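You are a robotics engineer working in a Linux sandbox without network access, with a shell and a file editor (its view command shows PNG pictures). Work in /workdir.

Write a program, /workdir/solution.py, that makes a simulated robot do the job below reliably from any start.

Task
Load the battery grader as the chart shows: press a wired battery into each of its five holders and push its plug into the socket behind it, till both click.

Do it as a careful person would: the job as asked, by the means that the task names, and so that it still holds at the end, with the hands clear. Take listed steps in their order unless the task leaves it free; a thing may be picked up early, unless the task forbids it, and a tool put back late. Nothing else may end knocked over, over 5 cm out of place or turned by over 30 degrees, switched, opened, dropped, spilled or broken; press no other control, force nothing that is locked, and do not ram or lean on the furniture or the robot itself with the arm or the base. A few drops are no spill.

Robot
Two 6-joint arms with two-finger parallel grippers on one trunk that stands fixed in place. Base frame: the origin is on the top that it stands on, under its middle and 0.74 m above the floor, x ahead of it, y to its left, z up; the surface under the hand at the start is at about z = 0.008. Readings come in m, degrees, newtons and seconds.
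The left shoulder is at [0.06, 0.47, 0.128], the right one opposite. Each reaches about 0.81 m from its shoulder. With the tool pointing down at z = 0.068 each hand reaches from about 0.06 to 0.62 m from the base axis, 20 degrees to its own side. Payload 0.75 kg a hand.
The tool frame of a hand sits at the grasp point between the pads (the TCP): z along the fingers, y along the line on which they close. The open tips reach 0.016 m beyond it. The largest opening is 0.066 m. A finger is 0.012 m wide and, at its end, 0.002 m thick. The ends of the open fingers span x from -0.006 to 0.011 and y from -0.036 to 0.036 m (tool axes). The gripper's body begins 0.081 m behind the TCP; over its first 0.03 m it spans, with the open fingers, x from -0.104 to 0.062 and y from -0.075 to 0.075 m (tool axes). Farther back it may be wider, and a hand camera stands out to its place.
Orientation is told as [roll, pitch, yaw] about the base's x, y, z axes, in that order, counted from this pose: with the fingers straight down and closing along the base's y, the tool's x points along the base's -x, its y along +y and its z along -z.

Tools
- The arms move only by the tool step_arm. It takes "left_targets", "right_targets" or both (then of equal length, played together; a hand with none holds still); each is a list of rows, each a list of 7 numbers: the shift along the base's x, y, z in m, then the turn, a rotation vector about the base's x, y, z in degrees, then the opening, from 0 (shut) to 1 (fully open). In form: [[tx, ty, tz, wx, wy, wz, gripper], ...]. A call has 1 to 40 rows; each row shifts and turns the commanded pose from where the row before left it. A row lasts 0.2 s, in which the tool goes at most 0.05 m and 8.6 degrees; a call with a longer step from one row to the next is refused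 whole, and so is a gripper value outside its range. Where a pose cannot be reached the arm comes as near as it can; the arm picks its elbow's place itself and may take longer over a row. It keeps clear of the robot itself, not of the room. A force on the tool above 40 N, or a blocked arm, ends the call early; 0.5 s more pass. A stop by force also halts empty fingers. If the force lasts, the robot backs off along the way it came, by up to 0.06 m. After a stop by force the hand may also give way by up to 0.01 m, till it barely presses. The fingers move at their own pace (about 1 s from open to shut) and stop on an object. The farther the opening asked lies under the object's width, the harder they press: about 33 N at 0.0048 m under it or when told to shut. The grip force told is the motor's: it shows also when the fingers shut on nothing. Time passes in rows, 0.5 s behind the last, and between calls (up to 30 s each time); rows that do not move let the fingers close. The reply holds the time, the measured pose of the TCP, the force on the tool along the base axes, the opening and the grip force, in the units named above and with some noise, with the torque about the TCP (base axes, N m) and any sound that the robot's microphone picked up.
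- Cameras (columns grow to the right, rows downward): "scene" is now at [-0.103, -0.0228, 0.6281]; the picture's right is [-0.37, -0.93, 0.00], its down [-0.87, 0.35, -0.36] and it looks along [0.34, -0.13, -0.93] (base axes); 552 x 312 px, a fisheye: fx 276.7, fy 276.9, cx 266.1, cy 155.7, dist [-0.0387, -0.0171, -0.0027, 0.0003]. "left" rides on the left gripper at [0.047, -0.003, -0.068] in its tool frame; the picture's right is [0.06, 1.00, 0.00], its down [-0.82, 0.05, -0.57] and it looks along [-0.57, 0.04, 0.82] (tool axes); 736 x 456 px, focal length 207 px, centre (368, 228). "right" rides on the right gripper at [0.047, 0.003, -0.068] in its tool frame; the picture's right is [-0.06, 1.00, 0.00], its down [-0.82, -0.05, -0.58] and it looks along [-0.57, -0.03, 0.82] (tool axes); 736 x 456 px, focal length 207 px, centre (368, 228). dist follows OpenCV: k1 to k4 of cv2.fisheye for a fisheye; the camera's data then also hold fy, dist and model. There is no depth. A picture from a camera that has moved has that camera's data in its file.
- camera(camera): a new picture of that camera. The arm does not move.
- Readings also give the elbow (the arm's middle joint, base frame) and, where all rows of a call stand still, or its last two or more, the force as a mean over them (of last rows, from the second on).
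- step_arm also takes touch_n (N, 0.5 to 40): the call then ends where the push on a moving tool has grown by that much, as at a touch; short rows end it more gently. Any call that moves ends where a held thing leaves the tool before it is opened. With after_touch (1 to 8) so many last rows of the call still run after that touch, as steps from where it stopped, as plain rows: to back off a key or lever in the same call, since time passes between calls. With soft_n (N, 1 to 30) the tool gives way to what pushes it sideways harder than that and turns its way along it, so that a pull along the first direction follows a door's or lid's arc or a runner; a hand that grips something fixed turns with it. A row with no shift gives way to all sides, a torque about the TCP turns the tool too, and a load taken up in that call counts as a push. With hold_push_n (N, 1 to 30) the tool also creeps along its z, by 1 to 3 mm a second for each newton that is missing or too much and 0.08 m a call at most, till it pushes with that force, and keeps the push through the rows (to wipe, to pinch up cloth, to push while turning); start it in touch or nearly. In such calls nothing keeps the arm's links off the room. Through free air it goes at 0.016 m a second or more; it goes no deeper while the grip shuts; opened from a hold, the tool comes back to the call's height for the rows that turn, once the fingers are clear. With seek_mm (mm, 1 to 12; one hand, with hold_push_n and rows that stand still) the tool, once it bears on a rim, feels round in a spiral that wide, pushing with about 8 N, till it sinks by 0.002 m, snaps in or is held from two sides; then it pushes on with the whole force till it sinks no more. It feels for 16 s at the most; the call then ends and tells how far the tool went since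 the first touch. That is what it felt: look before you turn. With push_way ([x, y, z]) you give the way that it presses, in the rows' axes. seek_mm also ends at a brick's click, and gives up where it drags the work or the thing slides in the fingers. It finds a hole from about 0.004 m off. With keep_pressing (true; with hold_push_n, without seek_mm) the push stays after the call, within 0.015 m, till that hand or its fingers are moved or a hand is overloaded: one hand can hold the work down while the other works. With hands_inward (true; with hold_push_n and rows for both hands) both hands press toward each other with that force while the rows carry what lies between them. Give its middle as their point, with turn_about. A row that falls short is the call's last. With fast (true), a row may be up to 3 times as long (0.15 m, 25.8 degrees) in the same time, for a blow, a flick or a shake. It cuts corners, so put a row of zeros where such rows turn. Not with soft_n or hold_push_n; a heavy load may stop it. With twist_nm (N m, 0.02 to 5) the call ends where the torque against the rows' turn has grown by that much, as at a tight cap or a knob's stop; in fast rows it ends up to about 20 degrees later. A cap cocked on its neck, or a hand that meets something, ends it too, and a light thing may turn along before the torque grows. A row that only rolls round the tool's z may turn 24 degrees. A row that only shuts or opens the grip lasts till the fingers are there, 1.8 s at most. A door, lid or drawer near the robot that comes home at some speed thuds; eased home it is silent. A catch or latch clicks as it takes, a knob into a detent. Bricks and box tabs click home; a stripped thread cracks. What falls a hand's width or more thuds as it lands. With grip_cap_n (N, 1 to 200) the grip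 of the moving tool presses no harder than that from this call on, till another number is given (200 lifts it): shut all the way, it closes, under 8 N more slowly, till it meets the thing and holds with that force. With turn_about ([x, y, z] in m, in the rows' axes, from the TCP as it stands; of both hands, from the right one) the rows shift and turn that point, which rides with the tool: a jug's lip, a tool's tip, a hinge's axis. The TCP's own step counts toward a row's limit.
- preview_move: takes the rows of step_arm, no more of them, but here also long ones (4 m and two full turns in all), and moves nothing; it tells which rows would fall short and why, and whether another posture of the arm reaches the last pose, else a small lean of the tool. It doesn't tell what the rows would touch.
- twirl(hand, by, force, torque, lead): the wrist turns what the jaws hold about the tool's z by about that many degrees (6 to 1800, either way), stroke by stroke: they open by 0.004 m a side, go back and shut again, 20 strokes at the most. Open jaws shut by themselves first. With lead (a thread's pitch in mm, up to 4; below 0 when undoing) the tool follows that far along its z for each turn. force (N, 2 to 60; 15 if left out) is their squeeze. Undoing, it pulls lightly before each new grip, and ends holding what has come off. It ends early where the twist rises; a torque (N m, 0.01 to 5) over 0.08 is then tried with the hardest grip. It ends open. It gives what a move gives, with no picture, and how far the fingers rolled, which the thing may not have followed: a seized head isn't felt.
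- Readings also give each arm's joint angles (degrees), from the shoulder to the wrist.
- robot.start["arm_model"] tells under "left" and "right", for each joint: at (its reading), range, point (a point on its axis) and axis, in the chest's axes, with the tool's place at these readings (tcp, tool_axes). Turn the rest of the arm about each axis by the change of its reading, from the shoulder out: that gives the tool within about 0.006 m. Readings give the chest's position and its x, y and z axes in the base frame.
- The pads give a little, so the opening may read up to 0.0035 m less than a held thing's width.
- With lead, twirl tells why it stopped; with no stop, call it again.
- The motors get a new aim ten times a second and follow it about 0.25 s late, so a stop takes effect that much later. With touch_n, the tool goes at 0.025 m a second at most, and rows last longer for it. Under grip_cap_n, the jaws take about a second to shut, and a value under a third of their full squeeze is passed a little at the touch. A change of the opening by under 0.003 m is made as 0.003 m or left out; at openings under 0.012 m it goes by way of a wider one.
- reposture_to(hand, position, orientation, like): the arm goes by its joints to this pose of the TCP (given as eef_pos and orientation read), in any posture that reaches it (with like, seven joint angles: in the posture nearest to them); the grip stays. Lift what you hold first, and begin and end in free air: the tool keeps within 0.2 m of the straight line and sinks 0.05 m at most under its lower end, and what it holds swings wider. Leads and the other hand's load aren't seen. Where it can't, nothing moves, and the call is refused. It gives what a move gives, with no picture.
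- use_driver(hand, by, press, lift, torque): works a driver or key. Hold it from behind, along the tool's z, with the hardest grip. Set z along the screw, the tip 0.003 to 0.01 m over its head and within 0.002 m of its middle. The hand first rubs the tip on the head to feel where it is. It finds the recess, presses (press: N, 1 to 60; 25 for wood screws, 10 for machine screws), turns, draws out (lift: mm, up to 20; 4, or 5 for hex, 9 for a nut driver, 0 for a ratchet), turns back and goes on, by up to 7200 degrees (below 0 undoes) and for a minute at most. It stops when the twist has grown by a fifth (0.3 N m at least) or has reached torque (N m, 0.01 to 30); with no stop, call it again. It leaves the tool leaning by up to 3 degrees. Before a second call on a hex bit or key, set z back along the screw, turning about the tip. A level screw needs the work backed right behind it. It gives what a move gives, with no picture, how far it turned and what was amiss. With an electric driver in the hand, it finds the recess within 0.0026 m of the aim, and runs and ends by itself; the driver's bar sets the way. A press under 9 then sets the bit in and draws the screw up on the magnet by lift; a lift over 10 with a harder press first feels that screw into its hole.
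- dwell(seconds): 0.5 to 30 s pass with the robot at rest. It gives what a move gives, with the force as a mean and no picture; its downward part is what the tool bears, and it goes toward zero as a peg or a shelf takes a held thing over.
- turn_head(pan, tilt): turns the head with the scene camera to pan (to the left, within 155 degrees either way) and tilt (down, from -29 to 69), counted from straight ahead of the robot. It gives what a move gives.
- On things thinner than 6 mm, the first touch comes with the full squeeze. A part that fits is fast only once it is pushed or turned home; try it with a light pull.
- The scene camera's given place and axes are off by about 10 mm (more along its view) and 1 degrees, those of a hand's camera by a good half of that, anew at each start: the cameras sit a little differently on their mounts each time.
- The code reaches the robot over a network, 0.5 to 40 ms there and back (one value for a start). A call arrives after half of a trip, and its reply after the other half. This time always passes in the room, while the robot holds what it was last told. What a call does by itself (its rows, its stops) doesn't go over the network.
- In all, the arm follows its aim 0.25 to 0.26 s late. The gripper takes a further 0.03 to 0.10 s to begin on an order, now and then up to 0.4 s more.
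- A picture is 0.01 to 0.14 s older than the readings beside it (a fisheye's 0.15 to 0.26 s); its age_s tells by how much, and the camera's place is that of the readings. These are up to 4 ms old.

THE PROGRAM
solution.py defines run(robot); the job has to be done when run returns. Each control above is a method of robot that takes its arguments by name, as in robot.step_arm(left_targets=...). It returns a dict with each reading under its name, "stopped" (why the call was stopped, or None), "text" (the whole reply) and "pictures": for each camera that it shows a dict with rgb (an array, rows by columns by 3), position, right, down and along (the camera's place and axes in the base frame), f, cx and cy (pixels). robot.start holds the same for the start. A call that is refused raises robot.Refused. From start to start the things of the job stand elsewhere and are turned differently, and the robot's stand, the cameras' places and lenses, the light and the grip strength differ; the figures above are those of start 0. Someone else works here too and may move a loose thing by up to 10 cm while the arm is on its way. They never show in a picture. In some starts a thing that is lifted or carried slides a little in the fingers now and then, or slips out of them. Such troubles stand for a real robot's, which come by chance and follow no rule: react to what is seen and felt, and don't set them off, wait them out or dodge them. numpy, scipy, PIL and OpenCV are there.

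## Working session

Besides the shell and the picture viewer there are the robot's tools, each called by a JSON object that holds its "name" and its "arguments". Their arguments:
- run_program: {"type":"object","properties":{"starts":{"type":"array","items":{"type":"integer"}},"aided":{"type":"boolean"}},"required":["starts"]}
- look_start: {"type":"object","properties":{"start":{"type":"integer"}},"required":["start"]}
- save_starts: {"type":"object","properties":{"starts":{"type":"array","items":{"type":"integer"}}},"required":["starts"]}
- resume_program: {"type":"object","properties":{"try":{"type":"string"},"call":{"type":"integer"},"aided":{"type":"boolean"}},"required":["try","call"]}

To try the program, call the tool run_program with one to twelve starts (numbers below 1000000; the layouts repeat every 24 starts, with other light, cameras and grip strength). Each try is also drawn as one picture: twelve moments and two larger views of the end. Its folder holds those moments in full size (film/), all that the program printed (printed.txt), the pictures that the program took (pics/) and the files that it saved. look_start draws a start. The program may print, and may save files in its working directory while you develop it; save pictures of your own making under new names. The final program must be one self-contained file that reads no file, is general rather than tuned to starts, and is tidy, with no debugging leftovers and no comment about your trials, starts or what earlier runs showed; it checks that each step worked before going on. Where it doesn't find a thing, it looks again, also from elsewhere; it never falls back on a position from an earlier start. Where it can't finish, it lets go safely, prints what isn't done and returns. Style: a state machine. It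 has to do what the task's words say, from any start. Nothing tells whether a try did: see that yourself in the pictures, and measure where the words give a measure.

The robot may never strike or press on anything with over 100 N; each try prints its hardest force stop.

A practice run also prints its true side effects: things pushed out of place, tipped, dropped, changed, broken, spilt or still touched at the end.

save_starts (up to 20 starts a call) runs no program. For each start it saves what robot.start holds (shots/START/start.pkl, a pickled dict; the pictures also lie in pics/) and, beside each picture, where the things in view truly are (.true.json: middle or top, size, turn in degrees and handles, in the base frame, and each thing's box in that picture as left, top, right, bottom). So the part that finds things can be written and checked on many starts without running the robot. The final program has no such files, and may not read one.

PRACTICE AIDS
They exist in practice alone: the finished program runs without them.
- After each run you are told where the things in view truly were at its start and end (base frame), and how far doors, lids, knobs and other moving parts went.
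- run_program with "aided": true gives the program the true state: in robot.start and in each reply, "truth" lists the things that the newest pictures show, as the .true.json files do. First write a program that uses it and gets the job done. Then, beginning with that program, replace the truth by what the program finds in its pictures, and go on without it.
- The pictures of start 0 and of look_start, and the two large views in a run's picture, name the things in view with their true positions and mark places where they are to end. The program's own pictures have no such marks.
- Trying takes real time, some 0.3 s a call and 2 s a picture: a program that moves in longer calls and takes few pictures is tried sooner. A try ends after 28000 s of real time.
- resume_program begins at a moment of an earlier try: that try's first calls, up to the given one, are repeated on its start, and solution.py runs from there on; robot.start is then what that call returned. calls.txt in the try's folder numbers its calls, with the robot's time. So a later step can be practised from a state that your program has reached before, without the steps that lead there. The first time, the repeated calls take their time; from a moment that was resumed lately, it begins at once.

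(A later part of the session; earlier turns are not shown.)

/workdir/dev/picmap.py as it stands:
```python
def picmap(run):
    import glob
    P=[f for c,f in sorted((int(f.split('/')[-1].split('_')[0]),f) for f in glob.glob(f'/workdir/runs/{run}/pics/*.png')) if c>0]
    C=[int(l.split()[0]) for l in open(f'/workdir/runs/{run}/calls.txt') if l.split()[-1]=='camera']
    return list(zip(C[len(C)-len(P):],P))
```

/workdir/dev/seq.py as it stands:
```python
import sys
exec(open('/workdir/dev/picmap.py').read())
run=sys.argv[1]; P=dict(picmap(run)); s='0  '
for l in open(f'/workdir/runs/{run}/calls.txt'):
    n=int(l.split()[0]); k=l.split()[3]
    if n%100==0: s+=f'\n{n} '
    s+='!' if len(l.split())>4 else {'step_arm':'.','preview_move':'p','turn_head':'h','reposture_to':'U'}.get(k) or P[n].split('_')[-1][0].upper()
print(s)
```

{"name": "run_program", "arguments": {"starts": [480016,480021,480001,480012,480013,480014,480000,480006]}}

```text
start 480016: the program ran to its end; ended at 1324 s after 1174 calls; force stops 0; side effects: none; picture: runs/098_start480016/film.png
truly, at the start (base frame, m): red battery lead middle [0.248, 0.295, 0.003]; wired battery middle [0.153, 0.265, 0.009], turned -76.0 degrees; white lead plug middle [0.327, 0.308, 0.004], turned -76.0 degrees; red battery lead middle [0.454, 0.193, 0.003]; wired battery middle [0.372, 0.251, 0.009], turned -120.0 degrees; white lead plug middle [0.527, 0.161, 0.004], turned -120.0 degrees; red battery lead middle [0.283, 0.21, 0.006]; wired battery middle [0.235, 0.209, 0.009], turned 10.0 degrees; white lead plug middle [0.35, 0.161, 0.004], turned -116.0 degrees; red battery lead middle [0.331, -0.328, 0.003]; wired battery middle [0.231, -0.318, 0.009], turned -91.0 degrees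; white lead plug middle [0.411, -0.32, 0.004], turned -91.0 degrees; red battery lead middle [0.332, -0.438, 0.003]; wired battery middle [0.232, -0.445, 0.009], turned -91.0 degrees; white lead plug middle [0.412, -0.449, 0.004], turned -91.0 degrees; loading chart middle [0.653, -0.1, 0.133], turned -90.0 degrees
truly, at the end (base frame, m): red battery lead middle [0.4, 0.003, 0.023]; wired battery middle [0.329, -0.014, 0.021], turned -90.0 degrees; white lead plug middle [0.45, -0.014, 0.034], turned -90.0 degrees; red battery lead middle [0.403, -0.096, 0.02]; wired battery middle [0.329, -0.08, 0.021], turned -90.0 degrees; white lead plug middle [0.45, -0.08, 0.034], turned -90.0 degrees; red battery lead middle [0.394, 0.043, 0.023]; wired battery middle [0.331, 0.052, 0.022], turned 90.0 degrees; white lead plug middle [0.45, 0.052, 0.034], turned -89.0 degrees; red battery lead middle [0.401, -0.164, 0.021]; wired battery middle [0.329, -0.146, 0.021], turned -90.0 degrees; white lead plug middle [0.45, -0.146, 0.034], turned -90.0 degrees; red battery lead middle [0.405, -0.197, 0.021]; wired battery middle [0.329, -0.212, 0.021], turned -90.0 degrees; white lead plug middle [0.45, -0.212, 0.034], turned -90.0 degrees

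start 480021: the program ran to its end; ended at 966 s after 920 calls; force stops 1, the hardest at 40 N; side effects: none; picture: runs/098_start480021/film.png
truly, at the start (base frame, m): red battery lead middle [0.039, 0.303, 0.003]; wired battery middle [-0.055, 0.268, 0.009], turned -74.0 degrees; white lead plug middle [0.118, 0.318, 0.004], turned -74.0 degrees; red battery lead middle [0.113, 0.309, 0.003]; wired battery middle [0.02, 0.347, 0.009], turned -107.0 degrees; white lead plug middle [0.192, 0.296, 0.004], turned -107.0 degrees; red battery lead middle [0.076, 0.201, 0.003]; wired battery middle [-0.016, 0.163, 0.009], turned -72.0 degrees; white lead plug middle [0.154, 0.218, 0.004], turned -72.0 degrees; wired battery middle [-0.02, -0.171, 0.009], turned -114.0 degrees; red battery lead middle [0.126, -0.265, 0.003]; wired battery middle [0.027, -0.26, 0.009], turned -88.0 degrees; white lead plug middle [0.206, -0.255, 0.004], turned -88.0 degrees; loading chart middle [0.453, -0.012, 0.133], turned -90.0 degrees
truly, at the end (base frame, m): red battery lead middle [0.202, 0.052, 0.022]; wired battery middle [0.131, 0.036, 0.022], turned -90.0 degrees; white lead plug middle [0.25, 0.036, 0.034], turned -90.0 degrees; red battery lead middle [0.203, 0.086, 0.021]; wired battery middle [0.13, 0.102, 0.021], turned -90.0 degrees; white lead plug middle [0.25, 0.102, 0.034], turned -90.0 degrees; red battery lead middle [0.202, -0.013, 0.021]; wired battery middle [0.13, -0.03, 0.021], turned -90.0 degrees; white lead plug middle [0.25, -0.03, 0.034], turned -90.0 degrees; red battery lead middle [0.202, -0.114, 0.022]; wired battery middle [0.13, -0.096, 0.021], turned -90.0 degrees; white lead plug middle [0.25, -0.096, 0.034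], turned -90.0 degrees; red battery lead middle [0.202, -0.178, 0.021]; wired battery middle [0.13, -0.162, 0.021], turned -90.0 degrees; white lead plug middle [0.25, -0.162, 0.034], turned -90.0 degrees; lanyard box middle [0.5, 0.71, 0.038], turned -92.0 degrees
TOUCH_PANEL: the plug does not get to the panel

start 480001: the program ran to its end; ended at 835 s after 802 calls; force stops 0; side effects: none; picture: runs/098_start480001/film.png
truly, at the start (base frame, m): red battery lead middle [0.389, 0.429, 0.003]; wired battery middle [0.289, 0.429, 0.009], turned -94.0 degrees; white lead plug middle [0.468, 0.416, 0.004], turned -94.0 degrees; red battery lead middle [0.316, 0.286, 0.003]; wired battery middle [0.22, 0.315, 0.009], turned -101.0 degrees; white lead plug middle [0.396, 0.279, 0.004], turned -101.0 degrees; red battery lead middle [0.411, 0.226, 0.003]; wired battery middle [0.312, 0.21, 0.009], turned -86.0 degrees; white lead plug middle [0.491, 0.223, 0.004], turned -86.0 degrees; red battery lead middle [0.284, -0.231, 0.008]; wired battery middle [0.274, -0.221, 0.009], turned 53.0 degrees; white lead plug middle [0.359, -0.251, 0.004], turned -95.0 degrees; red battery lead middle [0.307, -0.393, 0.003]; wired battery middle [0.22, -0.444, 0.009], turned -65.0 degrees; white lead plug middle [0.382, -0.368, 0.004], turned -65.0 degrees; loading chart middle [0.656, -0.014, 0.133], turned -89.0 degrees
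truly, at the end (base frame, m): red battery lead middle [0.401, 0.118, 0.021]; wired battery middle [0.329, 0.102, 0.021], turned -90.0 degrees; white lead plug middle [0.45, 0.102, 0.034], turned -89.0 degrees; red battery lead middle [0.405, 0.021, 0.021]; wired battery middle [0.331, 0.036, 0.021], turned -90.0 degrees; white lead plug middle [0.45, 0.036, 0.034], turned -90.0 degrees; red battery lead middle [0.401, -0.013, 0.021]; wired battery middle [0.331, -0.03, 0.021], turned -90.0 degrees; white lead plug middle [0.45, -0.03, 0.034], turned -90.0 degrees; red battery lead middle [0.394, -0.16, 0.036]; wired battery middle [0.33, -0.162, 0.021], turned 90.0 degrees; white lead plug middle [0.449, -0.162, 0.034], turned 90.0 degrees; red battery lead middle [0.404, -0.081, 0.021]; wired battery middle [0.329, -0.096, 0.021], turned -90.0 degrees; white lead plug middle [0.45, -0.096, 0.034], turned -90.0 degrees

start 480012: the program ran to its end; ended at 1246 s after 1104 calls; force stops 0; side effects: none; picture: runs/098_start480012/film.png
truly, at the start (base frame, m): red battery lead middle [0.242, 0.384, 0.003]; wired battery middle [0.15, 0.343, 0.009], turned -70.0 degrees; white lead plug middle [0.319, 0.404, 0.004], turned -70.0 degrees; red battery lead middle [0.366, 0.316, 0.003]; wired battery middle [0.266, 0.325, 0.009], turned -90.0 degrees; white lead plug middle [0.446, 0.325, 0.004], turned -90.0 degrees; red battery lead middle [0.417, 0.21, 0.003]; wired battery middle [0.318, 0.196, 0.009], turned -86.0 degrees; white lead plug middle [0.497, 0.207, 0.004], turned -86.0 degrees; red battery lead middle [0.286, -0.234, 0.004]; wired battery middle [0.274, -0.221, 0.01], turned 45.0 degrees; white lead plug middle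 [0.356, -0.257, 0.004], turned -63.0 degrees; red battery lead middle [0.294, -0.392, 0.003]; wired battery middle [0.205, -0.438, 0.009], turned -68.0 degrees; white lead plug middle [0.371, -0.371, 0.004], turned -68.0 degrees; loading chart middle [0.66, -0.033, 0.133], turned -90.0 degrees
truly, at the end (base frame, m): red battery lead middle [0.403, 0.117, 0.022]; wired battery middle [0.331, 0.102, 0.021], turned -90.0 degrees; white lead plug middle [0.45, 0.102, 0.034], turned -90.0 degrees; red battery lead middle [0.406, 0.021, 0.021]; wired battery middle [0.331, 0.036, 0.021], turned -90.0 degrees; white lead plug middle [0.45, 0.036, 0.034], turned -90.0 degrees; red battery lead middle [0.402, -0.012, 0.023]; wired battery middle [0.331, -0.03, 0.021], turned -90.0 degrees; white lead plug middle [0.45, -0.03, 0.034], turned -90.0 degrees; red battery lead middle [0.413, -0.151, 0.039]; wired battery middle [0.33, -0.162, 0.021], turned 90.0 degrees; white lead plug middle [0.434, -0.163, 0.017], turned -20.0 degrees; red battery lead middle [0.405, -0.082, 0.021]; wired battery middle [0.33, -0.096, 0.021], turned -90.0 degrees; white lead plug middle [0.45, -0.096, 0.034], turned -90.0 degrees
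Not done: CH 5 is not plugged in.

start 480013: the program ran to its end; ended at 875 s after 829 calls; force stops 0; side effects: none; picture: runs/098_start480013/film.png
truly, at the start (base frame, m): red battery lead middle [0.325, 0.328, 0.003]; wired battery middle [0.227, 0.312, 0.009], turned -85.0 degrees; white lead plug middle [0.405, 0.328, 0.004], turned -85.0 degrees; red battery lead middle [0.262, 0.194, 0.004]; wired battery middle [0.258, 0.17, 0.009], turned 101.0 degrees; white lead plug middle [0.301, 0.232, 0.005], turned -83.0 degrees; red battery lead middle [0.246, 0.161, 0.021]; wired battery middle [0.185, 0.209, 0.009], turned -148.0 degrees; white lead plug middle [0.308, 0.154, 0.005], turned -113.0 degrees; red battery lead middle [0.25, -0.311, 0.003]; wired battery middle [0.153, -0.287, 0.009], turned -99.0 degrees; white lead plug middle [0.331, -0.314, 0.004], turned -99.0 degrees; red battery lead middle [0.302, -0.426, 0.003]; wired battery middle [0.213, -0.472, 0.009], turned -67.0 degrees; white lead plug middle [0.379, -0.403, 0.004], turned -67.0 degrees; loading chart middle [0.604, -0.106, 0.133], turned -90.0 degrees
truly, at the end (base frame, m): red battery lead middle [0.356, -0.065, 0.021]; wired battery middle [0.281, -0.08, 0.021], turned -90.0 degrees; white lead plug middle [0.4, -0.08, 0.034], turned -90.0 degrees; red battery lead middle [0.348, -0.034, 0.026]; wired battery middle [0.281, -0.014, 0.021], turned -90.0 degrees; white lead plug middle [0.4, -0.014, 0.034], turned -90.0 degrees; red battery lead middle [0.345, 0.049, 0.042]; wired battery middle [0.28, 0.052, 0.021], turned -90.0 degrees; white lead plug middle [0.4, 0.052, 0.034], turned -90.0 degrees; red battery lead middle [0.351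, -0.164, 0.022]; wired battery middle [0.279, -0.146, 0.021], turned -90.0 degrees; white lead plug middle [0.4, -0.146, 0.034], turned -90.0 degrees; red battery lead middle [0.355, -0.198, 0.021]; wired battery middle [0.279, -0.212, 0.021], turned -90.0 degrees; white lead plug middle [0.4, -0.212, 0.034], turned -90.0 degrees

start 480014: the program ran to its end; ended at 1100 s after 996 calls; force stops 0; side effects: none; picture: runs/098_start480014/film.png
truly, at the start (base frame, m): red battery lead middle [0.306, 0.42, 0.003]; wired battery middle [0.23, 0.389, 0.009], turned -75.0 degrees; white lead plug middle [0.36, 0.391, 0.004], turned -119.0 degrees; red battery lead middle [0.206, 0.241, 0.003]; wired battery middle [0.108, 0.261, 0.009], turned -96.0 degrees; white lead plug middle [0.287, 0.242, 0.005], turned -97.0 degrees; red battery lead middle [0.304, 0.235, 0.005]; wired battery middle [0.229, 0.239, 0.011], turned -102.0 degrees; white lead plug middle [0.36, 0.237, 0.004], turned -69.0 degrees; red battery lead middle [0.301, -0.339, 0.003]; wired battery middle [0.215, -0.288, 0.009], turned -115.0 degrees; white lead plug middle [0.377, -0.365, 0.004], turned -115.0 degrees; red battery lead middle [0.29, -0.453, 0.003]; wired battery middle [0.204, -0.503, 0.009], turned -65.0 degrees; white lead plug middle [0.366, -0.426, 0.004], turned -65.0 degrees; loading chart middle [0.601, -0.126, 0.133], turned -90.0 degrees
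truly, at the end (base frame, m): red battery lead middle [0.348, 0.0, 0.033]; wired battery middle [0.28, -0.014, 0.021], turned -90.0 degrees; white lead plug middle [0.4, -0.014, 0.034], turned -90.0 degrees; red battery lead middle [0.355, -0.096, 0.021]; wired battery middle [0.281, -0.08, 0.021], turned -90.0 degrees; white lead plug middle [0.4, -0.08, 0.034], turned -90.0 degrees; red battery lead middle [0.352, 0.064, 0.023]; wired battery middle [0.281, 0.052, 0.021], turned -90.0 degrees; white lead plug middle [0.4, 0.052, 0.034], turned -90.0 degrees; red battery lead middle [0.351, -0.164, 0.024]; wired battery middle [0.281, -0.146, 0.021], turned -90.0 degrees; white lead plug middle [0.4, -0.146, 0.034], turned -90.0 degrees; red battery lead middle [0.355, -0.197, 0.021]; wired battery middle [0.28, -0.212, 0.021], turned -90.0 degrees
TOUCH_PANEL: the plug does not get to the panel

start 480000: the program ran to its end; ended at 759 s after 734 calls; force stops 0; side effects: none; picture: runs/098_start480000/film.png
truly, at the start (base frame, m): red battery lead middle [0.414, 0.308, 0.003]; wired battery middle [0.315, 0.32, 0.009], turned -101.0 degrees; white lead plug middle [0.491, 0.286, 0.004], turned -101.0 degrees; red battery lead middle [0.394, 0.238, 0.003]; wired battery middle [0.296, 0.263, 0.009], turned -99.0 degrees; white lead plug middle [0.474, 0.236, 0.004], turned -99.0 degrees; red battery lead middle [0.24, 0.18, 0.003]; wired battery middle [0.147, 0.142, 0.009], turned -72.0 degrees; white lead plug middle [0.318, 0.197, 0.004], turned -72.0 degrees; red battery lead middle [0.464, -0.386, 0.003]; wired battery middle [0.364, -0.386, 0.009], turned -85.0 degrees; white lead plug middle [0.543, -0.369, 0.004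], turned -85.0 degrees; red battery lead middle [0.284, -0.376, 0.003]; wired battery middle [0.197, -0.326, 0.009], turned -125.0 degrees; white lead plug middle [0.344, -0.429, 0.004], turned -125.0 degrees; loading chart middle [0.658, -0.058, 0.133], turned -88.0 degrees
truly, at the end (base frame, m): red battery lead middle [0.402, 0.068, 0.021]; wired battery middle [0.33, 0.052, 0.021], turned -90.0 degrees; white lead plug middle [0.45, 0.052, 0.034], turned -90.0 degrees; red battery lead middle [0.405, -0.029, 0.021]; wired battery middle [0.33, -0.014, 0.021], turned -90.0 degrees; white lead plug middle [0.45, -0.014, 0.034], turned -90.0 degrees; red battery lead middle [0.402, -0.063, 0.022]; wired battery middle [0.331, -0.08, 0.021], turned -90.0 degrees; white lead plug middle [0.45, -0.08, 0.034], turned -90.0 degrees; red battery lead middle [0.401, -0.23, 0.021]; wired battery middle [0.329, -0.212, 0.021], turned -90.0 degrees; white lead plug middle [0.45, -0.212, 0.034], turned -90.0 degrees; red battery lead middle [0.404, -0.132, 0.021]; wired battery middle [0.329, -0.146, 0.021], turned -90.0 degrees; white lead plug middle [0.45, -0.146, 0.034], turned -90.0 degrees

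start 480006: the program ran to its end; ended at 870 s after 845 calls; force stops 0; side effects: none; picture: runs/098_start480006/film.png
truly, at the start (base frame, m): red battery lead middle [0.283, 0.477, 0.003]; wired battery middle [0.195, 0.524, 0.009], turned -122.0 degrees; white lead plug middle [0.346, 0.428, 0.004], turned -122.0 degrees; red battery lead middle [0.26, 0.355, 0.003]; wired battery middle [0.161, 0.365, 0.009], turned -90.0 degrees; white lead plug middle [0.34, 0.364, 0.004], turned -90.0 degrees; red battery lead middle [0.462, 0.345, 0.003]; wired battery middle [0.373, 0.297, 0.009], turned -66.0 degrees; white lead plug middle [0.538, 0.369, 0.004], turned -66.0 degrees; red battery lead middle [0.238, -0.143, 0.003]; wired battery middle [0.151, -0.096, 0.009], turned -121.0 degrees; white lead plug middle [0.306, -0.187, 0.004], turned -121.0 degrees; red battery lead middle [0.328, -0.214, 0.005]; wired battery middle [0.243, -0.16, 0.009], turned -122.0 degrees; white lead plug middle [0.396, -0.254, 0.004], turned -122.0 degrees; loading chart middle [0.668, 0.041, 0.133], turned -91.0 degrees
truly, at the end (base frame, m): red battery lead middle [0.401, 0.154, 0.025]; wired battery middle [0.33, 0.136, 0.021], turned -90.0 degrees; white lead plug middle [0.45, 0.136, 0.034], turned -90.0 degrees; red battery lead middle [0.405, 0.187, 0.021]; wired battery middle [0.33, 0.202, 0.021], turned -90.0 degrees; white lead plug middle [0.45, 0.202, 0.034], turned -90.0 degrees; red battery lead middle [0.401, 0.087, 0.021]; wired battery middle [0.33, 0.07, 0.021], turned -90.0 degrees; white lead plug middle [0.45, 0.07, 0.034], turned -90.0 degrees; red battery lead middle [0.401, -0.002, 0.021]; wired battery middle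 [0.329, 0.004, 0.022], turned -90.0 degrees; white lead plug middle [0.45, 0.004, 0.034], turned -90.0 degrees; red battery lead middle [0.396, -0.067, 0.034]; wired battery middle [0.329, -0.062, 0.021], turned -90.0 degrees; white lead plug middle [0.449, -0.062, 0.034], turned -90.0 degrees
```

```bash
cd /workdir; ls; ls runs | tail -12; python3 dev/seq.py 098_start480012 | tail -80
```

```text
__pycache__
bak
dev
dump.py
pics
runs
shots
solution.py
src
start0
095_start360021
095_start360022
096_start240088
097_start360021
098_start480000
098_start480001
098_start480006
098_start480012
098_start480013
098_start480014
098_start480016
098_start480021
0  ..hS.L.L.L.L...R.R.R.R..hSp.Rp.Rp.Rp.Rp.Rp.Rp.Rp.Rp.Rp.R.p.Rp.Rp.R.p.Rp.Rp.R..p.Lp.Lp.Lp.Lp.Lp.Lp.L
100 p.Lp.Lp.Lp.Lp.Lp.Lp.Lp.L.p.L..L.......L.L.................hSp.L.L.........L.L...................hSpp
200 ppp.L.L.......L.L.................hSpppp.R..R........R.R.................hSp..R.........R..hSp.Rp.Rp
300 .Rp.Rp.R.p.R.R.......R.R................p.Rp.R.p.Rp.Rp.Rp.Rp.Rp.R.p.Rp.Rp.Rp..R.........R.p.Rp.R.p.R
400 p.Rp.Rp..R.........R.p.Rp.R.p.Rp.Rp.Rp.Rp.Rp.Rp..R..........R.p.Rp.R.p.Rp.Rp.Rp.Rp.Rp.R.p..R........
500 ...R.p.Rp.R.p.Rp.Rp.Rp.Rp.Rp.R.p..R.........R.p.Rp.R.p.Rp.Rp.Rp..R.........R.p.Rp.R.p.Rp.Rp.Rp..R...
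600 ......R.p.Rp.R.p.Rp.Rp.Rp.Rp.Rp.Rp..R...........R.p.Rp.R.p.Rp.Rp.Rp..R.........R.p.Rp.R.p.Rp.Rp.Rp.R
700 p.Rp.R.p..R...........R..p.Lp.Lp.Lp.Lp.Lp..L....L.....L..............L........................p.Lp.L
800 p.Lp.Lp.Lp.Lp.Lp.Lp..L....L........L..............L.................................p.Rp.R.p.Rp.Rp.R
900 p..R..R.....R...............R...............................p.Rp.R.p.Rp.Rp.Rp.Rp.Rp.R.p..R...R......
1000 R................R................................p.Lp.Lp.Lp.L.p.Lp.Lp.Lp.L..p.Rp.R.p.Rp.Rp.Rp.R.p.R
1100 p.R..
```

```bash
cd /workdir; cat src/e_job.py
```

```text
# ---------------------------------------------------------------------------- the job

State = Enum("State", "FIND_GRADER CALIBRATE PLAN "
                      "SURVEY INSPECT CHOOSE FETCH PICK_CELL CARRY_CELL PRESS_CELL CHECK_CELL "
                      "FIND_PLUG RELAY ROLL_CELL PICK_PLUG CARRY_PLUG TOUCH_PANEL PUSH_PLUG CHECK_PLUG "
                      "RESEAT_CELL RESEAT_PLUG FINISH")
SIDES = {"left": 1, "right": -1}
CHANNELS = (0, 1, 4, 3, 2)
TRIES = 10
TRAVEL_Z = 0.16
LIFT = 0.19
LANE = 0.035
CELL_HOLD = (0.002, 0, -0.003)
SEAT_TOLERANCE = np.array([2.3, 1.5]) * MM  # in the height of a battery's free end and of its lead's end
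CELL_GRIP, PLUG_GRIP = (0.014, 0.021), (0.009, 0.012)
# Forces of the pushes. A battery that does not click is slid to and fro, off the holder's end walls; a plug is rocked.
CELL_FORCES = np.array([(ahead, 0, -down) for down, ahead in (
    (0, 0), (0, 0), (3, 0), (7, 0), (11, 0), (15, 0), (20, 0),
    (16, 12), (21, 12), (16, -12), (21, -12), (25, 0), (31, 0))])
TOUCH_FORCES = np.outer((0, 0, 0, 0, 1, 2, 3), AHEAD)
PLUG_FORCES = np.vstack([np.outer((0, 0, 1, 3, 6, 10, 13, 16, 19, 22), AHEAD),
                         (22, 0, -5), (22, 0, 5), (28, 0, 0), (22, 5, 0), (22, -5, 0), (34, 0, 0)])
RESEATING_FORCES = np.outer((0, 3, 7, 11, 15, 19, 23, 27), DOWN)
# The battery's way down: how far behind and over its seat it is, and its pitch in degrees.
LAYING = ((0.055, 0.18, 15), (0.055, 0.15, 15), (0.028, 0.125, 15),
          (0.003, 0.085, 10), (-0.003, 0.045, 0), (0, 0.025, 0))
# The plug's way to its socket: its x, how far aside it is, its height, and its yaw and pitch in degrees.
PLUGGING = ((0.142, 0, 0.08, 0, 15), (0.125, 0.008, 0.078, -20, 15),
            (0.082, 0.008, 0.07, -20, 5), (0.078, 0, 0.04, 0, 0))
# The fingertips' way that lays down a battery which hangs by its lead: how far ahead and how high they are.
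TOWING = ((0, 0.235), (0, 0.2), (0.06, 0.165), (0.125, 0.1), (0.18, 0.04), (0.205, 0.025), (0.24, 0.022))
# Where the left hand calibrates itself on the grader, and the right one opposite: place, yaw and tilt.
CALIBRATION = (((0.02, 0.12, 0.08), -0.5, 0.3), ((0, 0.10, 0.06), 0, 0), ((0.06, 0.08, 0.06), 0, 0.6))
# Where to look at a place from: the fingertips' x and y from it and their height, yaw and tilt in degrees.
HIGH = ((0.10, 0.05, 0.15, 0, 10), (0.05, -0.05, 0.15, 0, 5))
STEEP = ((0.0, -0.04, 0.11, 0, 5), (0.045, 0, 0.11, 0, -5), (0.0, 0.04, 0.11, 0, 5))
SIDELONG = ((0, -0.1, 0.11, 0, 5), (0, 0.1, 0.11, 0, 5))
OVERHEAD = ((0.04, -0.015, 0.11, 0, -5), (0.04, 0.015, 0.11, 0, -5))
SLANT = ((-0.06, -0.025, 0.12, 22, 20), (-0.07, 0, 0.14, 0, 12), (-0.06, 0.025, 0.12, -22, 20))


class Setback(Exception):
    """A step that did not work."""


def need(condition, trouble):
    if not condition:
        raise Setback(trouble)


def squared(held):
    """A held thing's pose in the tool frame, once the pads have centred and squared it."""
    x = unit(held[:3, 0] * (1, 0, 1))
    y = np.array([0, np.sign(held[1, 1]), 0])
    return pose(np.stack([x, y, np.cross(x, y)], axis=1), held[:3, 3] * (1, 0, 1))


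def plug_hold(plug, angles):
    """The deepest hold on a plug, in its frame, that keeps the gripper clear; None if there is none."""
    plug = shifted(plug, z=sinking(apply(plug, PLUG_CORNERS)))
    holds = (tip_pose((x * MM, 0, z * MM), *angles) for z, x in product((-4.5, -3, -1.5, 0), (9, 7)))
    clear = (hold for hold in holds if is_clear(plug @ hold, 0.021) and is_clear(drawn_back(plug @ hold, 0.02), 0.03))
    return next(clear, None)


def plug_grasps(plug):
    """The ways to take a plug so that it can be pushed home, the best first.

    Each is given as the plug's pose, either side up, and the tool's angles on it.
    """
    ways = []
    for face, *angles in product((plug, rolled(plug, np.pi)), (0, 15, -15, 28, -28), (30, 38, 22, 45), (0, 9, -9)):
        lean = np.arccos(-(face @ tip_pose((0, 0, 0), *np.multiply(angles, DEG)))[2, 2]) / DEG
        hold = plug_hold(face, np.multiply(angles, DEG)) if lean < 72 else None
        if hold is not None:
            askew = np.abs(np.subtract(angles, (0, 30, 0))) @ (0.12, 0.2, 0.25)
            cost = askew + max(lean - 55, 0) / 5 + apply(hold, TIP)[2] / MM
            ways.append((cost, face, np.multiply(angles, DEG)))
    return [way[1:] for way in sorted(ways, key=lambda way: way[0])]


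def pinches(hand, piece, plugged):
    """The tool poses that pinch a piece of lead and keep the gripper clear, the best first."""
    place = piece[:3, 3] + (0, 0, sinking(piece[None, :3, 3] - (0, 0, 1.5 * MM)))
    pitch = np.clip(np.arcsin(piece[2, 0]), -15 * DEG, 40 * DEG)
    for tilt, roll in product((pitch, pitch + 20 * DEG, 0), (0, 25 * DEG, -25 * DEG)):
        touching = hand.leaning(tip_pose(place, heading(piece), tilt, roll))
        tools = (drawn_back(touching, -depth * MM) for depth in (5, 3, 1.3))
        clear = (tool for tool in tools if is_clear(tool, 0.014, plugged) and is_clear(drawn_back(tool, 0.02), 0.02))
        tool = next(clear, None)
        if tool is not None:
            yield tool


def can_carry(hand, tools):
    """Whether a shut hand can go on from a grasp, the first of these poses, and is clear once it has lifted off."""
    return hand.can_link(tools) and all(is_clear(tool, 0.012) for tool in tools[2:])


class Battery:
    """A battery: where the survey saw it and, once it is inspected, its pose and its lead."""

    def __init__(self, spot, side):
        self.spot, self.side = spot, side
        self.inspected = self.towed = False
        self.pose = self.lead = self.pieces = None

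    def lies_at(self, spot):
        return distance(self.spot, spot) < 0.005 and abs(self.spot[:3, 0] @ spot[:3, 0]) > 0.99

    def tail(self):
        """Where its lead ends, in its own frame."""
        return apply(inv(self.pose), self.lead[-1])

    def curled(self):
        """Whether its plug lies anywhere but straight ahead of it, or did before it was towed."""
        return self.towed or np.linalg.norm(self.tail()[:2] - (0.17, 0)) > 0.035

    def tucked(self):
        """Whether its lead runs back so close to it that the holder would trap the lead."""
        x, y, z = apply(inv(self.pose), self.lead[3:]).T
        return np.any((np.abs(x) < CELL_HALF - 0.005) & (np.hypot(y, z) < 0.015) & (z < 0.004))

    def lies_under(self, other):
        """Whether lifting this one would drag the other: of two crossed leads, the shorter arm is on top."""
        for one, two, lead_low in ((self, other, True), (other, self, False)):
            local = apply(inv(two.pose), one.lead[2:])
            over = (np.abs(local[:, 0]) < CELL_HALF) & (np.abs(local[:, 1]) < CELL_R / 2)
            if over.any():
                return (local[over, 2].mean() < CELL_R / 2) == lead_low
        gaps = np.linalg.norm(self.lead[:, None, :2] - other.lead[:, :2], axis=2)
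        mine, theirs = np.unravel_index(np.argmin(gaps), gaps.shape)
        return gaps.min() < 0.005 and theirs < mine


class Job:
    """The state machine: each state's method does one step, checks it, and names the next state."""

    def __init__(self, robot):
        self.robot = robot
        self.hands = {side: Hand(robot, side) for side in SIDES}
        self.hand = self.hands["left"]
        self.scene_fix = None
        self.loose, self.seated = [], {}
        self.plugged, self.clicked, self.checked = set(), set(), set()
        self.battery = self.channel = self.plug = self.lead = self.views = self.held = None
        self.goal, self.failures, self.bad_spots, self.towed_to = "setup", Counter(), [], []
        self.touches = 0

    # Getting about.

    def rise(self, hand, height=TRAVEL_Z):
        if hand.tip()[2] < height - 0.02:
            hand.withdraw((hand.tip()[2] - height) * DOWN)

    def park(self, hand):
        """Take a hand out of the other's way and out of the scene camera's view."""
        place = apply(hand.stand, (0.28, 0.47 * SIDES[hand.side], 0.2))
        if np.linalg.norm(hand.tip() - place) > 0.03 or hand.is_twisted():
            self.rise(hand)
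            hand.opening = FULL_OPENING
            if hand.is_twisted() or not hand.move(tip_pose(place)):
                with suppress(self.robot.Refused):
                    hand.untwist(tip_pose(place))

    def take(self, hand):
        """Go on with this hand."""
        for other in self.hands.values():
            if other is not hand or other.is_twisted():
                self.park(other)
        self.hand = hand

    def hands_for(self, thing):
        """Both hands, the one that is nearer to a thing first."""
        return sorted(self.hands.values(), key=lambda hand: hand.stretch(tip_pose(thing[:3, 3])))

    def come_near(self, hand, tool, opening, onward):
        """Bring a hand close to a grasp, if it can reach that and go on from there."""
        self.take(hand)
        self.rise(hand, 0.13)
        before = drawn_back(tool, 0.02)
        above = shifted(before, z=max(0.03, 0.12 - apply(before, TIP)[2]))
        hand.opening = opening
        if not hand.reaches(above, tool, *onward):
            return False
        need(hand.move(above, shifted(before, z=0.015)) and hand.move(before, pace=0.015), "the hand's way is blocked")
        return True

    def pinch_lead(self, hands, pieces, routes):
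        """Pinch the first piece of a lead at which there is room and reach, lift it, and give its route onward."""
        for (length, piece), hand in product(pieces, hands):
            for tool in pinches(hand, piece, self.plugged):
                leant = (list(map(hand.leaning, route)) for route in routes(tool, length))
                route = next((route for route in leant if can_carry(hand, [tool] + route)), None)
                if route is not None and self.come_near(hand, tool, 0.02, route):
                    note("pinch", round(length, 3), pp(piece), (tool_angles(tool) / DEG).round(), (tool_angles(route[-1]) / DEG).round())
                    hand.find_grader(hand.look())
                    hand.opening = 0.015
                    need(hand.settle(drawn_back(tool, 0.005), 1.5 * MM, 4), "the fingers do not get to the lead")
                    hand.send([hand.stepped(hand.command, 0.008 * tool[:3, 2])] * 2)
                    hand.grip(0)
                    need(hand.move(route[0], pace=0.012), "the lead is caught")
                    return route[1:]
        raise Setback("there is no room for the fingers at the lead")

    def holds(self, widths):
        return self.hand.opening == 0 and widths[0] < self.hand.value("width") < widths[1]

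    def take_hold(self, tool, widths):
        """Move the open fingers around a thing, and shut them on its sides."""
        self.hand.settle(tool, 1 * MM, 4)
        need(np.linalg.norm(self.hand.tip() - apply(tool, TIP)) < 0.005, "the fingers do not get around it")
        self.hand.grip(0)
        need(self.holds(widths), "the fingers do not have it by its sides")

    def press_home(self, forces):
        """Push on from where the hand is. True at a click."""
        way = unit(forces[-1])
        self.hand.relax()
        return self.hand.press(shifted(self.hand.tool(), *(0.005 * way)), TIP, way, forces)

    def lead_clings(self):
        """Whether a lead hangs at a fingertip: then it shows there however far the fingers are opened."""
        hand, tips = self.hand, np.ones(2, bool)
        for opening in (0.026, 0.046, FULL_OPENING):
            if tips.any() and is_clear(hand.tool(), opening):
                hand.grip(opening)
                view = hand.look()
                around = TIP + 2 * MM * GRID + np.outer((1, -1), (0, opening / 2, 0))[:, None]
                tips &= read_at(view, lead_odds(view), apply(hand.tool(), around)).max(axis=1) > 0.3
                note("clings", read_at(view, lead_odds(view), apply(hand.tool(), around)).max(axis=1))
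        return tips.any()

    def release(self, opening):
        """Open the fingers and draw back. A pinched lead that clings to one of them is wiped off on the other."""
        hand, pinched = self.hand, self.hand.value("width") < 0.004
        hand.grip(opening)
        hand.withdraw(-0.03 * hand.tool()[:3, 2], pace=0.015)
        for _ in range(4):
            if not (pinched and self.lead_clings()):
                break
            hand.grip(0)
            hand.grip(opening)

    # Looking.

    def scene(self, pan):
        """A picture of the scene camera, with the camera's place as the robot tells it."""
        self.robot.turn_head(pan=pan, tilt=68)
        view = View(self.robot.camera(camera="scene")["pictures"]["scene"])
        view.camera = view.told
        return view

    def look_at(self, place, stations):
        """Pictures of a place from those of the stations that the hand gets to."""
        self.rise(self.hand, 0.13)
        self.hand.opening = FULL_OPENING
        views = [self.hand.look_from(tip_pose((place[0] + x, place[1] + y, z), yaw * DEG, tilt * DEG), place)
                 for x, y, z, yaw, tilt in stations]
        return [view for view in views if view is not None]

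    def new_spots(self, view, known):
        """The loose batteries in a picture that are not among the known ones."""
        taken = known + [seat_pose(channel) for channel in self.seated]
        cells = find_cells(view, (-0.08, 0), (0.33, 0.66), 2 * MM)
        return [cell for cell in cells if abs(apply(inv(self.hand.stand), cell[:3, 3])[1]) < 0.63
                and all(np.any(np.abs(apply(inv(other), cell[:3, 3])[:2]) > (0.035, 0.016)) for other in taken)]

    def see_cell(self, view, guess, radius, heights):
        """The pose of the battery that lies nearest to a guess, or None."""
        fits = []
        for height in heights:
            cells = find_cells(view, guess[:2, 3], (radius + 0.04,) * 2, 1.5 * MM, height)
            if cells:
                cell = min(cells, key=lambda cell: distance(cell, guess))
                cell = cell if cell[:3, 0] @ guess[:3, 0] > 0 else reversed_pose(cell)
                spread = [1e-4, (3 if height < 0.015 else 12) * DEG, 10 * DEG, 0.005, 0.005, 0.005]
                fits.append(Fit(view, cell_outline, view.camera, cell, spread, (8, 5, 3, 2)))
        best = max(fits, key=lambda fit: fit.count, default=None)
        return best.pose if best and best.count >= 25 else None

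    def follow_lead(self, views, cell, rivals=()):
        """The traces of a battery's lead. Adds pictures while in doubt."""
        for index in (4, 18, None):
            traces = trace_own_lead(views, cell, rivals, thorough=len(views) > 5)
            lead, score = traces[0]
            unseen = sum(view.shows(lead) for view in views) < 2
            note("lead", len(views), round(score, 2), unseen.sum(), apply(inv(cell), lead[-1]).round(3))
            if index is None or score > 0.2 and unseen.sum() < 3:
                return traces
            views += self.look_at(lead[unseen].mean(axis=0) if unseen.sum() >= 3 and score > 0 else lead[index], STEEP)
< truncated lines 294-611 >
...hers goes high, over their leads.
        """
        root = apply(seat_pose(self.channel), CELL_HALF * AHEAD)
        start, ways = apply(tool, point) - root, np.diff(self.lead[:int(length / LEAD_STEP):3], axis=0)
        angles, final = tool_angles(tool), tool_angles(end)
        angles[0] = np.unwrap(np.r_[0, np.arctan2(ways[:, 1], ways[:, 0]), angles[0]])[-1]
        passed = np.vstack([AHEAD, self.lead[3:int(length / LEAD_STEP)] - root, start])
        bearing = np.unwrap(np.arctan2(passed[:, 1], passed[:, 0]))[-1]
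        strays = np.abs(np.clip(self.lead[:, 1], CHANNEL_Y[-1], CHANNEL_Y[0]) - root[1]).max() > LANE
        summit = length * np.array((0.38, 0, 0.7) if strays else (0.7, 0, 0.46))
        path = [shifted(tool, *(-0.006 * unit(start[:2])), 0.012)]
        for t in np.linspace(1, 0, int(max(abs(angles[0]), abs(bearing)) / 0.5) + 2):
            turn = tip_pose(root, *(final + t * (angles - final)))[:3, :3]
            path.append(pose(turn, root + rot((0, 0, t * bearing)) @ summit - turn @ point))
        return path + [end]

    def plugging_path(self, hand, plug, held):
        """Tool poses that bring a plug to the front of its socket.

        It comes in from the top of the grader and a little askew, so that the lead bows away from the middle.
        """
        y, side = CHANNEL_Y[self.channel], 1 if self.channel < 3 else -1
        top, *way = [pitched(flat_pose((x, y + side * aside, z), side * yaw * DEG), pitch * DEG) @ inv(held)
                     for x, aside, z, yaw, pitch in PLUGGING]
        on_top = plug[0, 3] > PANEL_X - 0.01 and abs(plug[1, 3] - y) < LANE and plug[2, 3] > TOP_Z and plug[0, 0] > 0.5
        tool = plug @ inv(held)
        lift = [shifted(tool, -0.006, 0, 0.012)] if on_top else self.swing(tool, held[:3, 3], LEAD_LENGTH, top)
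        return list(map(hand.leaning, lift + way))

    def find_plug(self):
        """Follow a seated battery's lead to its plug."""
        seat, home = seat_pose(self.channel), socket_pose(self.channel)
        self.take(self.hands_for(home)[0])
        if self.seated[self.channel].tail()[0] < 0.12:
            self.views = self.look_at((0.05, seat[1, 3], PLATE_Z), STEEP)
        else:
            self.views = self.look_at((0.15, seat[1, 3], TOP_Z), SLANT)
        need(len(self.views) > 1, "the lead cannot be looked at")
        for stations in (None, STEEP, SLANT):
            if stations:
                self.views += self.look_at(self.lead[-1], stations)
            neighbours = [seat_pose(other) for other in self.seated if abs(other - self.channel) == 1]
            traces = self.follow_lead(self.views, seat, neighbours)
            self.plug, score, self.lead = locate_plug(self.views, traces)
            note("plug", len(self.views), pp(self.plug), round(score))
            keep("plug", self.plug, self.views)
            off_socket = np.linalg.norm(apply(self.plug, NOSE_TIP) - apply(home, PLUG_NOSE[0] * AHEAD))
            if off_socket < 4 * MM and self.plug[0, 0] > 0.95:
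                return State.CHECK_PLUG
            foreign = any(np.linalg.norm(between(socket_pose(other), self.plug)[3:]) < 0.012 for other in self.plugged)
            if score > (55 if stations is None else 42) and not foreign and belongs(self.views, self.plug, self.lead):
                return State.RELAY if self.failures["in a row", self.goal] > 1 else State.PICK_PLUG
        self.plug, self.lead = None, traces[0][0]
        return State.RELAY

    def relay(self):
        """Lay a lead whose plug cannot be taken straight ahead, up to the top of the grader."""
        root = apply(seat_pose(self.channel), CELL_HALF * AHEAD)
        self.failures["in a row", self.goal] = 0

        def routes(tool, length):
            for height, tilt in product((0.048, 0.06), (20, 0, 35)):
                place = root + 0.91 * length * unit(np.array([0.11, 0, height]))
                yield self.swing(tool, TIP - (0, 0, 0.005), length, tip_pose(place, 0, tilt * DEG))

        fixed = [trace_lead(self.views, seat_pose(other))[0][0] for other in self.plugged]
        pieces = lone_pieces(self.views, self.lead, fixed)
        route = self.pinch_lead(self.hands_for(socket_pose(self.channel)), pieces, routes)
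        need(self.hand.move(*route[:-1], pace=0.012) and self.hand.move(route[-1], pace=0.008), "the lead is caught")
        self.failures[self.goal] += 1
        self.release(0.024)
        return State.CHECK_CELL if self.failures[self.goal] < TRIES else State.PLAN

    def roll_cell(self):
        """Roll a battery in its holder, which turns its plug flat by way of the lead."""
        self.failures["roll", self.channel] += 1
        self.roll_and_press(-twist(self.plug))
        return State.CHECK_CELL

    def come_to_plug(self):
        """Bring a hand close to the best grasp on the plug that it can carry on from. Gives that grasp, or None."""
        home = socket_pose(self.channel)
        for (plug, angles), hand in product(plug_grasps(self.plug), self.hands_for(home)):
            hold = plug_hold(plug, angles)
            grasp, held = plug @ hold, squared(inv(hold))
            path = self.plugging_path(hand, grasp @ held, held)
            if (is_clear(grasp, 0.021, self.plugged) and can_carry(hand, [grasp] + path)
                    and hand.can_link([home @ inv(held)]) and self.come_near(hand, grasp, 0.03, path)):
                return plug, angles, hold
        return None

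    def see_plug(self, guess, doubt):
        """The pose of the plug before the open fingers."""
        view = self.hand.look()
        self.hand.find_grader(view)
        plug, score = fit_plug(sights_of([view], (2, 1.3, 0.8)), guess, np.r_[5 * DEG, doubt, 5 * DEG, [1.5 * MM] * 3])
        note("pregrasp", pp(plug), round(score))
        keep("pregrasp", plug, [view])
        need(score > 12, "the plug is no longer where it was")
        return plug

    def pick_plug(self):
        """Take the plug by its sides, looking at it again on the way down."""
        for _ in range(2):
            if self.plug[2, 3] > TOP_Z and abs(twist(self.plug)) > 20 * DEG and self.failures["roll", self.channel] < 6:
                return State.ROLL_CELL
            grasp = self.come_to_plug()
            if grasp is None:
                return State.RELAY
            guess, angles, hold = grasp
            self.plug = self.see_plug(guess, 10 * DEG)
            askew = angles[::2].any() and np.linalg.norm(between(guess, self.plug)[:3]) > 10 * DEG
            if not askew and self.hand.can_link([self.plug @ hold]):
                break
        hand = self.hand
        hand.opening = 0.022
        for _ in range(3):
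            hand.settle(drawn_back(self.plug @ hold, 0.008), 1 * MM, 4)
            guess, self.plug = self.plug, self.see_plug(self.plug, 5 * DEG)
            if np.linalg.norm(apply(self.plug @ hold, TIP) - apply(guess @ hold, TIP)) < 2.5 * MM:
                break
        plug = self.plug
        deeper = plug_hold(plug, angles)
        self.take_hold(plug @ (hold if deeper is None else deeper), PLUG_GRIP)
        note("width", hand.value("width"), (angles / DEG).round(), (apply(inv(plug), hand.tip()) / MM).round(1))
        self.held = squared(inv(hand.tool()) @ plug)
        return State.CARRY_PLUG

    def carry_plug(self):
        """Bring the plug before its socket, and see how it lies in the fingers."""
        hand = self.hand
        *over, front = self.plugging_path(hand, hand.tool() @ self.held, self.held)
        need(hand.move(*over, pace=0.012) and hand.settle(over[-1], 4 * MM, 3) and hand.move(front, pace=0.012),
             "the way to the socket is blocked")
        self.held, self.touches = self.see_held_plug().pose, 0
        return State.TOUCH_PANEL

    def nose_at(self, depth, height=0):
        """The tool pose that has the plug's nose that deep in the panel and that far over the socket's middle."""
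        return shifted(socket_pose(self.channel), x=PLUG_BODY[1, 0] - NOSE_TIP[0] + depth, z=height) @ inv(self.held)

    def touch_panel(self):
        """A picture tells only along which ray the plug's tip lies; a light touch over the socket tells how far.

        The tip counts as seen only before the plain yellow between the hole and the mark's upper edge.
        """
        hand, nose = self.hand, apply(self.held, NOSE_TIP)
        self.touches += 1
        need(self.touches < 5, "the plug does not click into its socket")
        need(hand.approach(self.nose_at(-0.003, 0.0047), nose, AHEAD, 0.010), "the plug does not get to the panel")
        hand.press(self.nose_at(0.005, 0.0047), nose, AHEAD, TOUCH_FORCES, stay=True)
        fit = self.see_held_plug()
        on_yellow = np.count_nonzero(fit.matched[:, 9] == SHADED_YELLOW) >= 8
        held = fit.pose if on_yellow else pitched(self.held, 6 * DEG)
        eye, edge = apply(hand.tool(), hand.mount[:3, 3]), apply(hand.tool() @ held, PLUG_NOSE[1] * (1, 0, 1))
        shift = (edge - eye) * (PANEL_X - edge[0]) / (edge - eye)[0]
        note("touch", (shift / MM).round(1), round(((edge + shift)[2] - SOCKET_Z) / MM, 1))
        self.held = shifted(held, *(hand.tool()[:3, :3].T @ shift))
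        hand.relax()
        need(np.linalg.norm(shift) < 0.007, "the plug does not touch the panel where it should")
        need(is_clear(self.nose_at(0.003), 0.011), "the fingers hold the plug too near to its nose")
        return State.PUSH_PLUG if on_yellow and (edge + shift)[2] > SOCKET_Z + 4.4 * MM else State.TOUCH_PANEL

    def push_plug(self):
        """Push a plug till it clicks. One that comes away at a light pull is aimed anew; one that sticks is left in."""
        hand, nose = self.hand, apply(self.held, NOSE_TIP)
        need(hand.approach(self.nose_at(-0.001), nose, AHEAD, 0.012), "the plug does not get to its socket")
        if hand.press(self.nose_at(0.007), nose, AHEAD, PLUG_FORCES, entered=6.3 * MM):
            self.plugged.add(self.channel)
            self.clicked.add(self.channel)
            self.failures[self.goal] = min(self.failures[self.goal], TRIES - 3)
            self.release(0.022)
            return State.PLAN
        hand.move(self.nose_at(-0.012), pace=0.01)
        if apply(hand.tool(), nose)[0] < PANEL_X - 2 * MM:
            self.held = self.see_held_plug().pose
            return State.TOUCH_PANEL
        hand.relax()
        self.release(0.022)
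        return State.CHECK_PLUG

    def check_plug(self):
        """See from above that a plug is all the way in its socket. It must have clicked, too."""
        home = socket_pose(self.channel)
        views = self.look_at(home[:3, 3], OVERHEAD)
        need(views, "the socket cannot be looked at")
        gap, score = plug_gap(views, home)
        note("gap", gap / MM, round(score), [plug_gap([view], home)[0] / MM for view in views])
        keep("home", home, views)
        if score < -5 * len(views):
            self.plugged.discard(self.channel)
            self.clicked.discard(self.channel)
        need(score > 8 * len(views), "the plug is not seen in its socket")
        self.plugged.add(self.channel)
        if gap > 3 * MM or self.channel not in self.clicked:
            self.plug = shifted(home, x=-gap)
            return State.RESEAT_PLUG
        self.checked.add(self.channel)
        return State.PLAN

    # Setbacks, and the end.

    def reseat_cell(self):
        """Press home a battery that stands proud. It is rolled so that a bent lead points up, off the holder's wall."""
        seat = seat_pose(self.channel)
        _, aside, up = apply(inv(seat), trace_lead(self.views, seat)[0][0][3])
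        note("root", round(aside / MM, 1), round(up / MM, 1))
        self.checked.clear()
        self.roll_and_press(np.arctan2(aside, max(up, 0) + 0.006))
        self.failures[self.goal] += 1
        return State.PLAN

    def reseat_plug(self):
        """Take hold of a plug that stands a little out of its socket, and push it home."""
        tool = self.plug @ tip_pose((0.007, 0, -0.0045), 0, 30 * DEG)
        self.checked.clear()
        need(any(self.come_near(hand, tool, 0.022, []) for hand in self.hands_for(tool)), "the plug is out of reach")
        self.hand.find_grader(self.hand.look())
        self.take_hold(tool, PLUG_GRIP)
        if self.press_home(PLUG_FORCES):
            self.clicked.add(self.channel)
        self.failures[self.goal] += 1
        self.release(0.022)
        return State.PLAN

    def finish(self):
        """Take both hands away, and tell what is not done."""
        for hand in self.hands.values():
            self.park(hand)
        for channel in sorted(set(CHANNELS) - self.checked):
            lack = ("has no battery" if channel not in self.seated
                    else "is not plugged in" if channel not in self.plugged
                    else "could not be confirmed by sight")
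            print(f"Not done: CH {channel + 1} {lack}.")

    def let_go(self):
        """Set down what the hand holds, and draw back.

        A battery goes on its holder or on the bench, a plug on top of the grader.
        """
        hand = self.hand
        hand.relax()
        if self.held is not None and self.holds(CELL_GRIP):
            place = self.holding(shifted(seat_pose(self.channel), z=0.008), self.held)
            if np.linalg.norm(apply(place, TIP) - hand.tip()) > 0.04 and self.channel not in self.plugged:
                place = flat_pose((*self.open_strip() + (0.03, 0), CELL_R + 0.001), 0) @ inv(self.held)
                self.rise(hand, LIFT)
                hand.move(*(shifted(place, x=x, z=z) for x, z in ((0.1, LIFT), (0.08, 0.12), (0, 0.02))), pace=0.02)
            hand.settle(place, 1.5 * MM, 3)
        elif self.held is not None and self.holds(PLUG_GRIP):
            y = CHANNEL_Y[self.channel]
            way = [pitched(flat_pose((x, y, z), 0), pitch * DEG) @ inv(self.held)
                   for x, z, pitch in ((0.085, 0.04, 0), (0.09, 0.075, 10), (0.147, 0.074, 20))]
            hand.move(*way, pace=0.012)
            hand.settle(way[-1], 3 * MM, 2)
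        elif hand.opening == 0 and self.goal == "battery":
            hand.move(tip_pose((*hand.tip()[:2], ground(hand.tip(), 0.05) + 0.03)), pace=0.015)
        self.release(max(hand.opening, 0.028))
        self.rise(hand)

    def step(self, state):
        """Run one state, and give the next."""
        try:
            return getattr(self, state.name.lower())()
        except (Setback, self.robot.Refused, np.linalg.LinAlgError) as trouble:
            print(f"{state.name}: {trouble}")
            self.failures.update([self.goal, ("in a row", self.goal)])
            with suppress(self.robot.Refused):
                self.let_go()
            if self.goal == "setup":
                return State.FIND_GRADER if self.failures["setup"] < TRIES else State.FINISH
            return State.PLAN


def run(robot):
    job, state = Job(robot), State.FIND_GRADER
    while state is not None:
        state = job.step(state)
```

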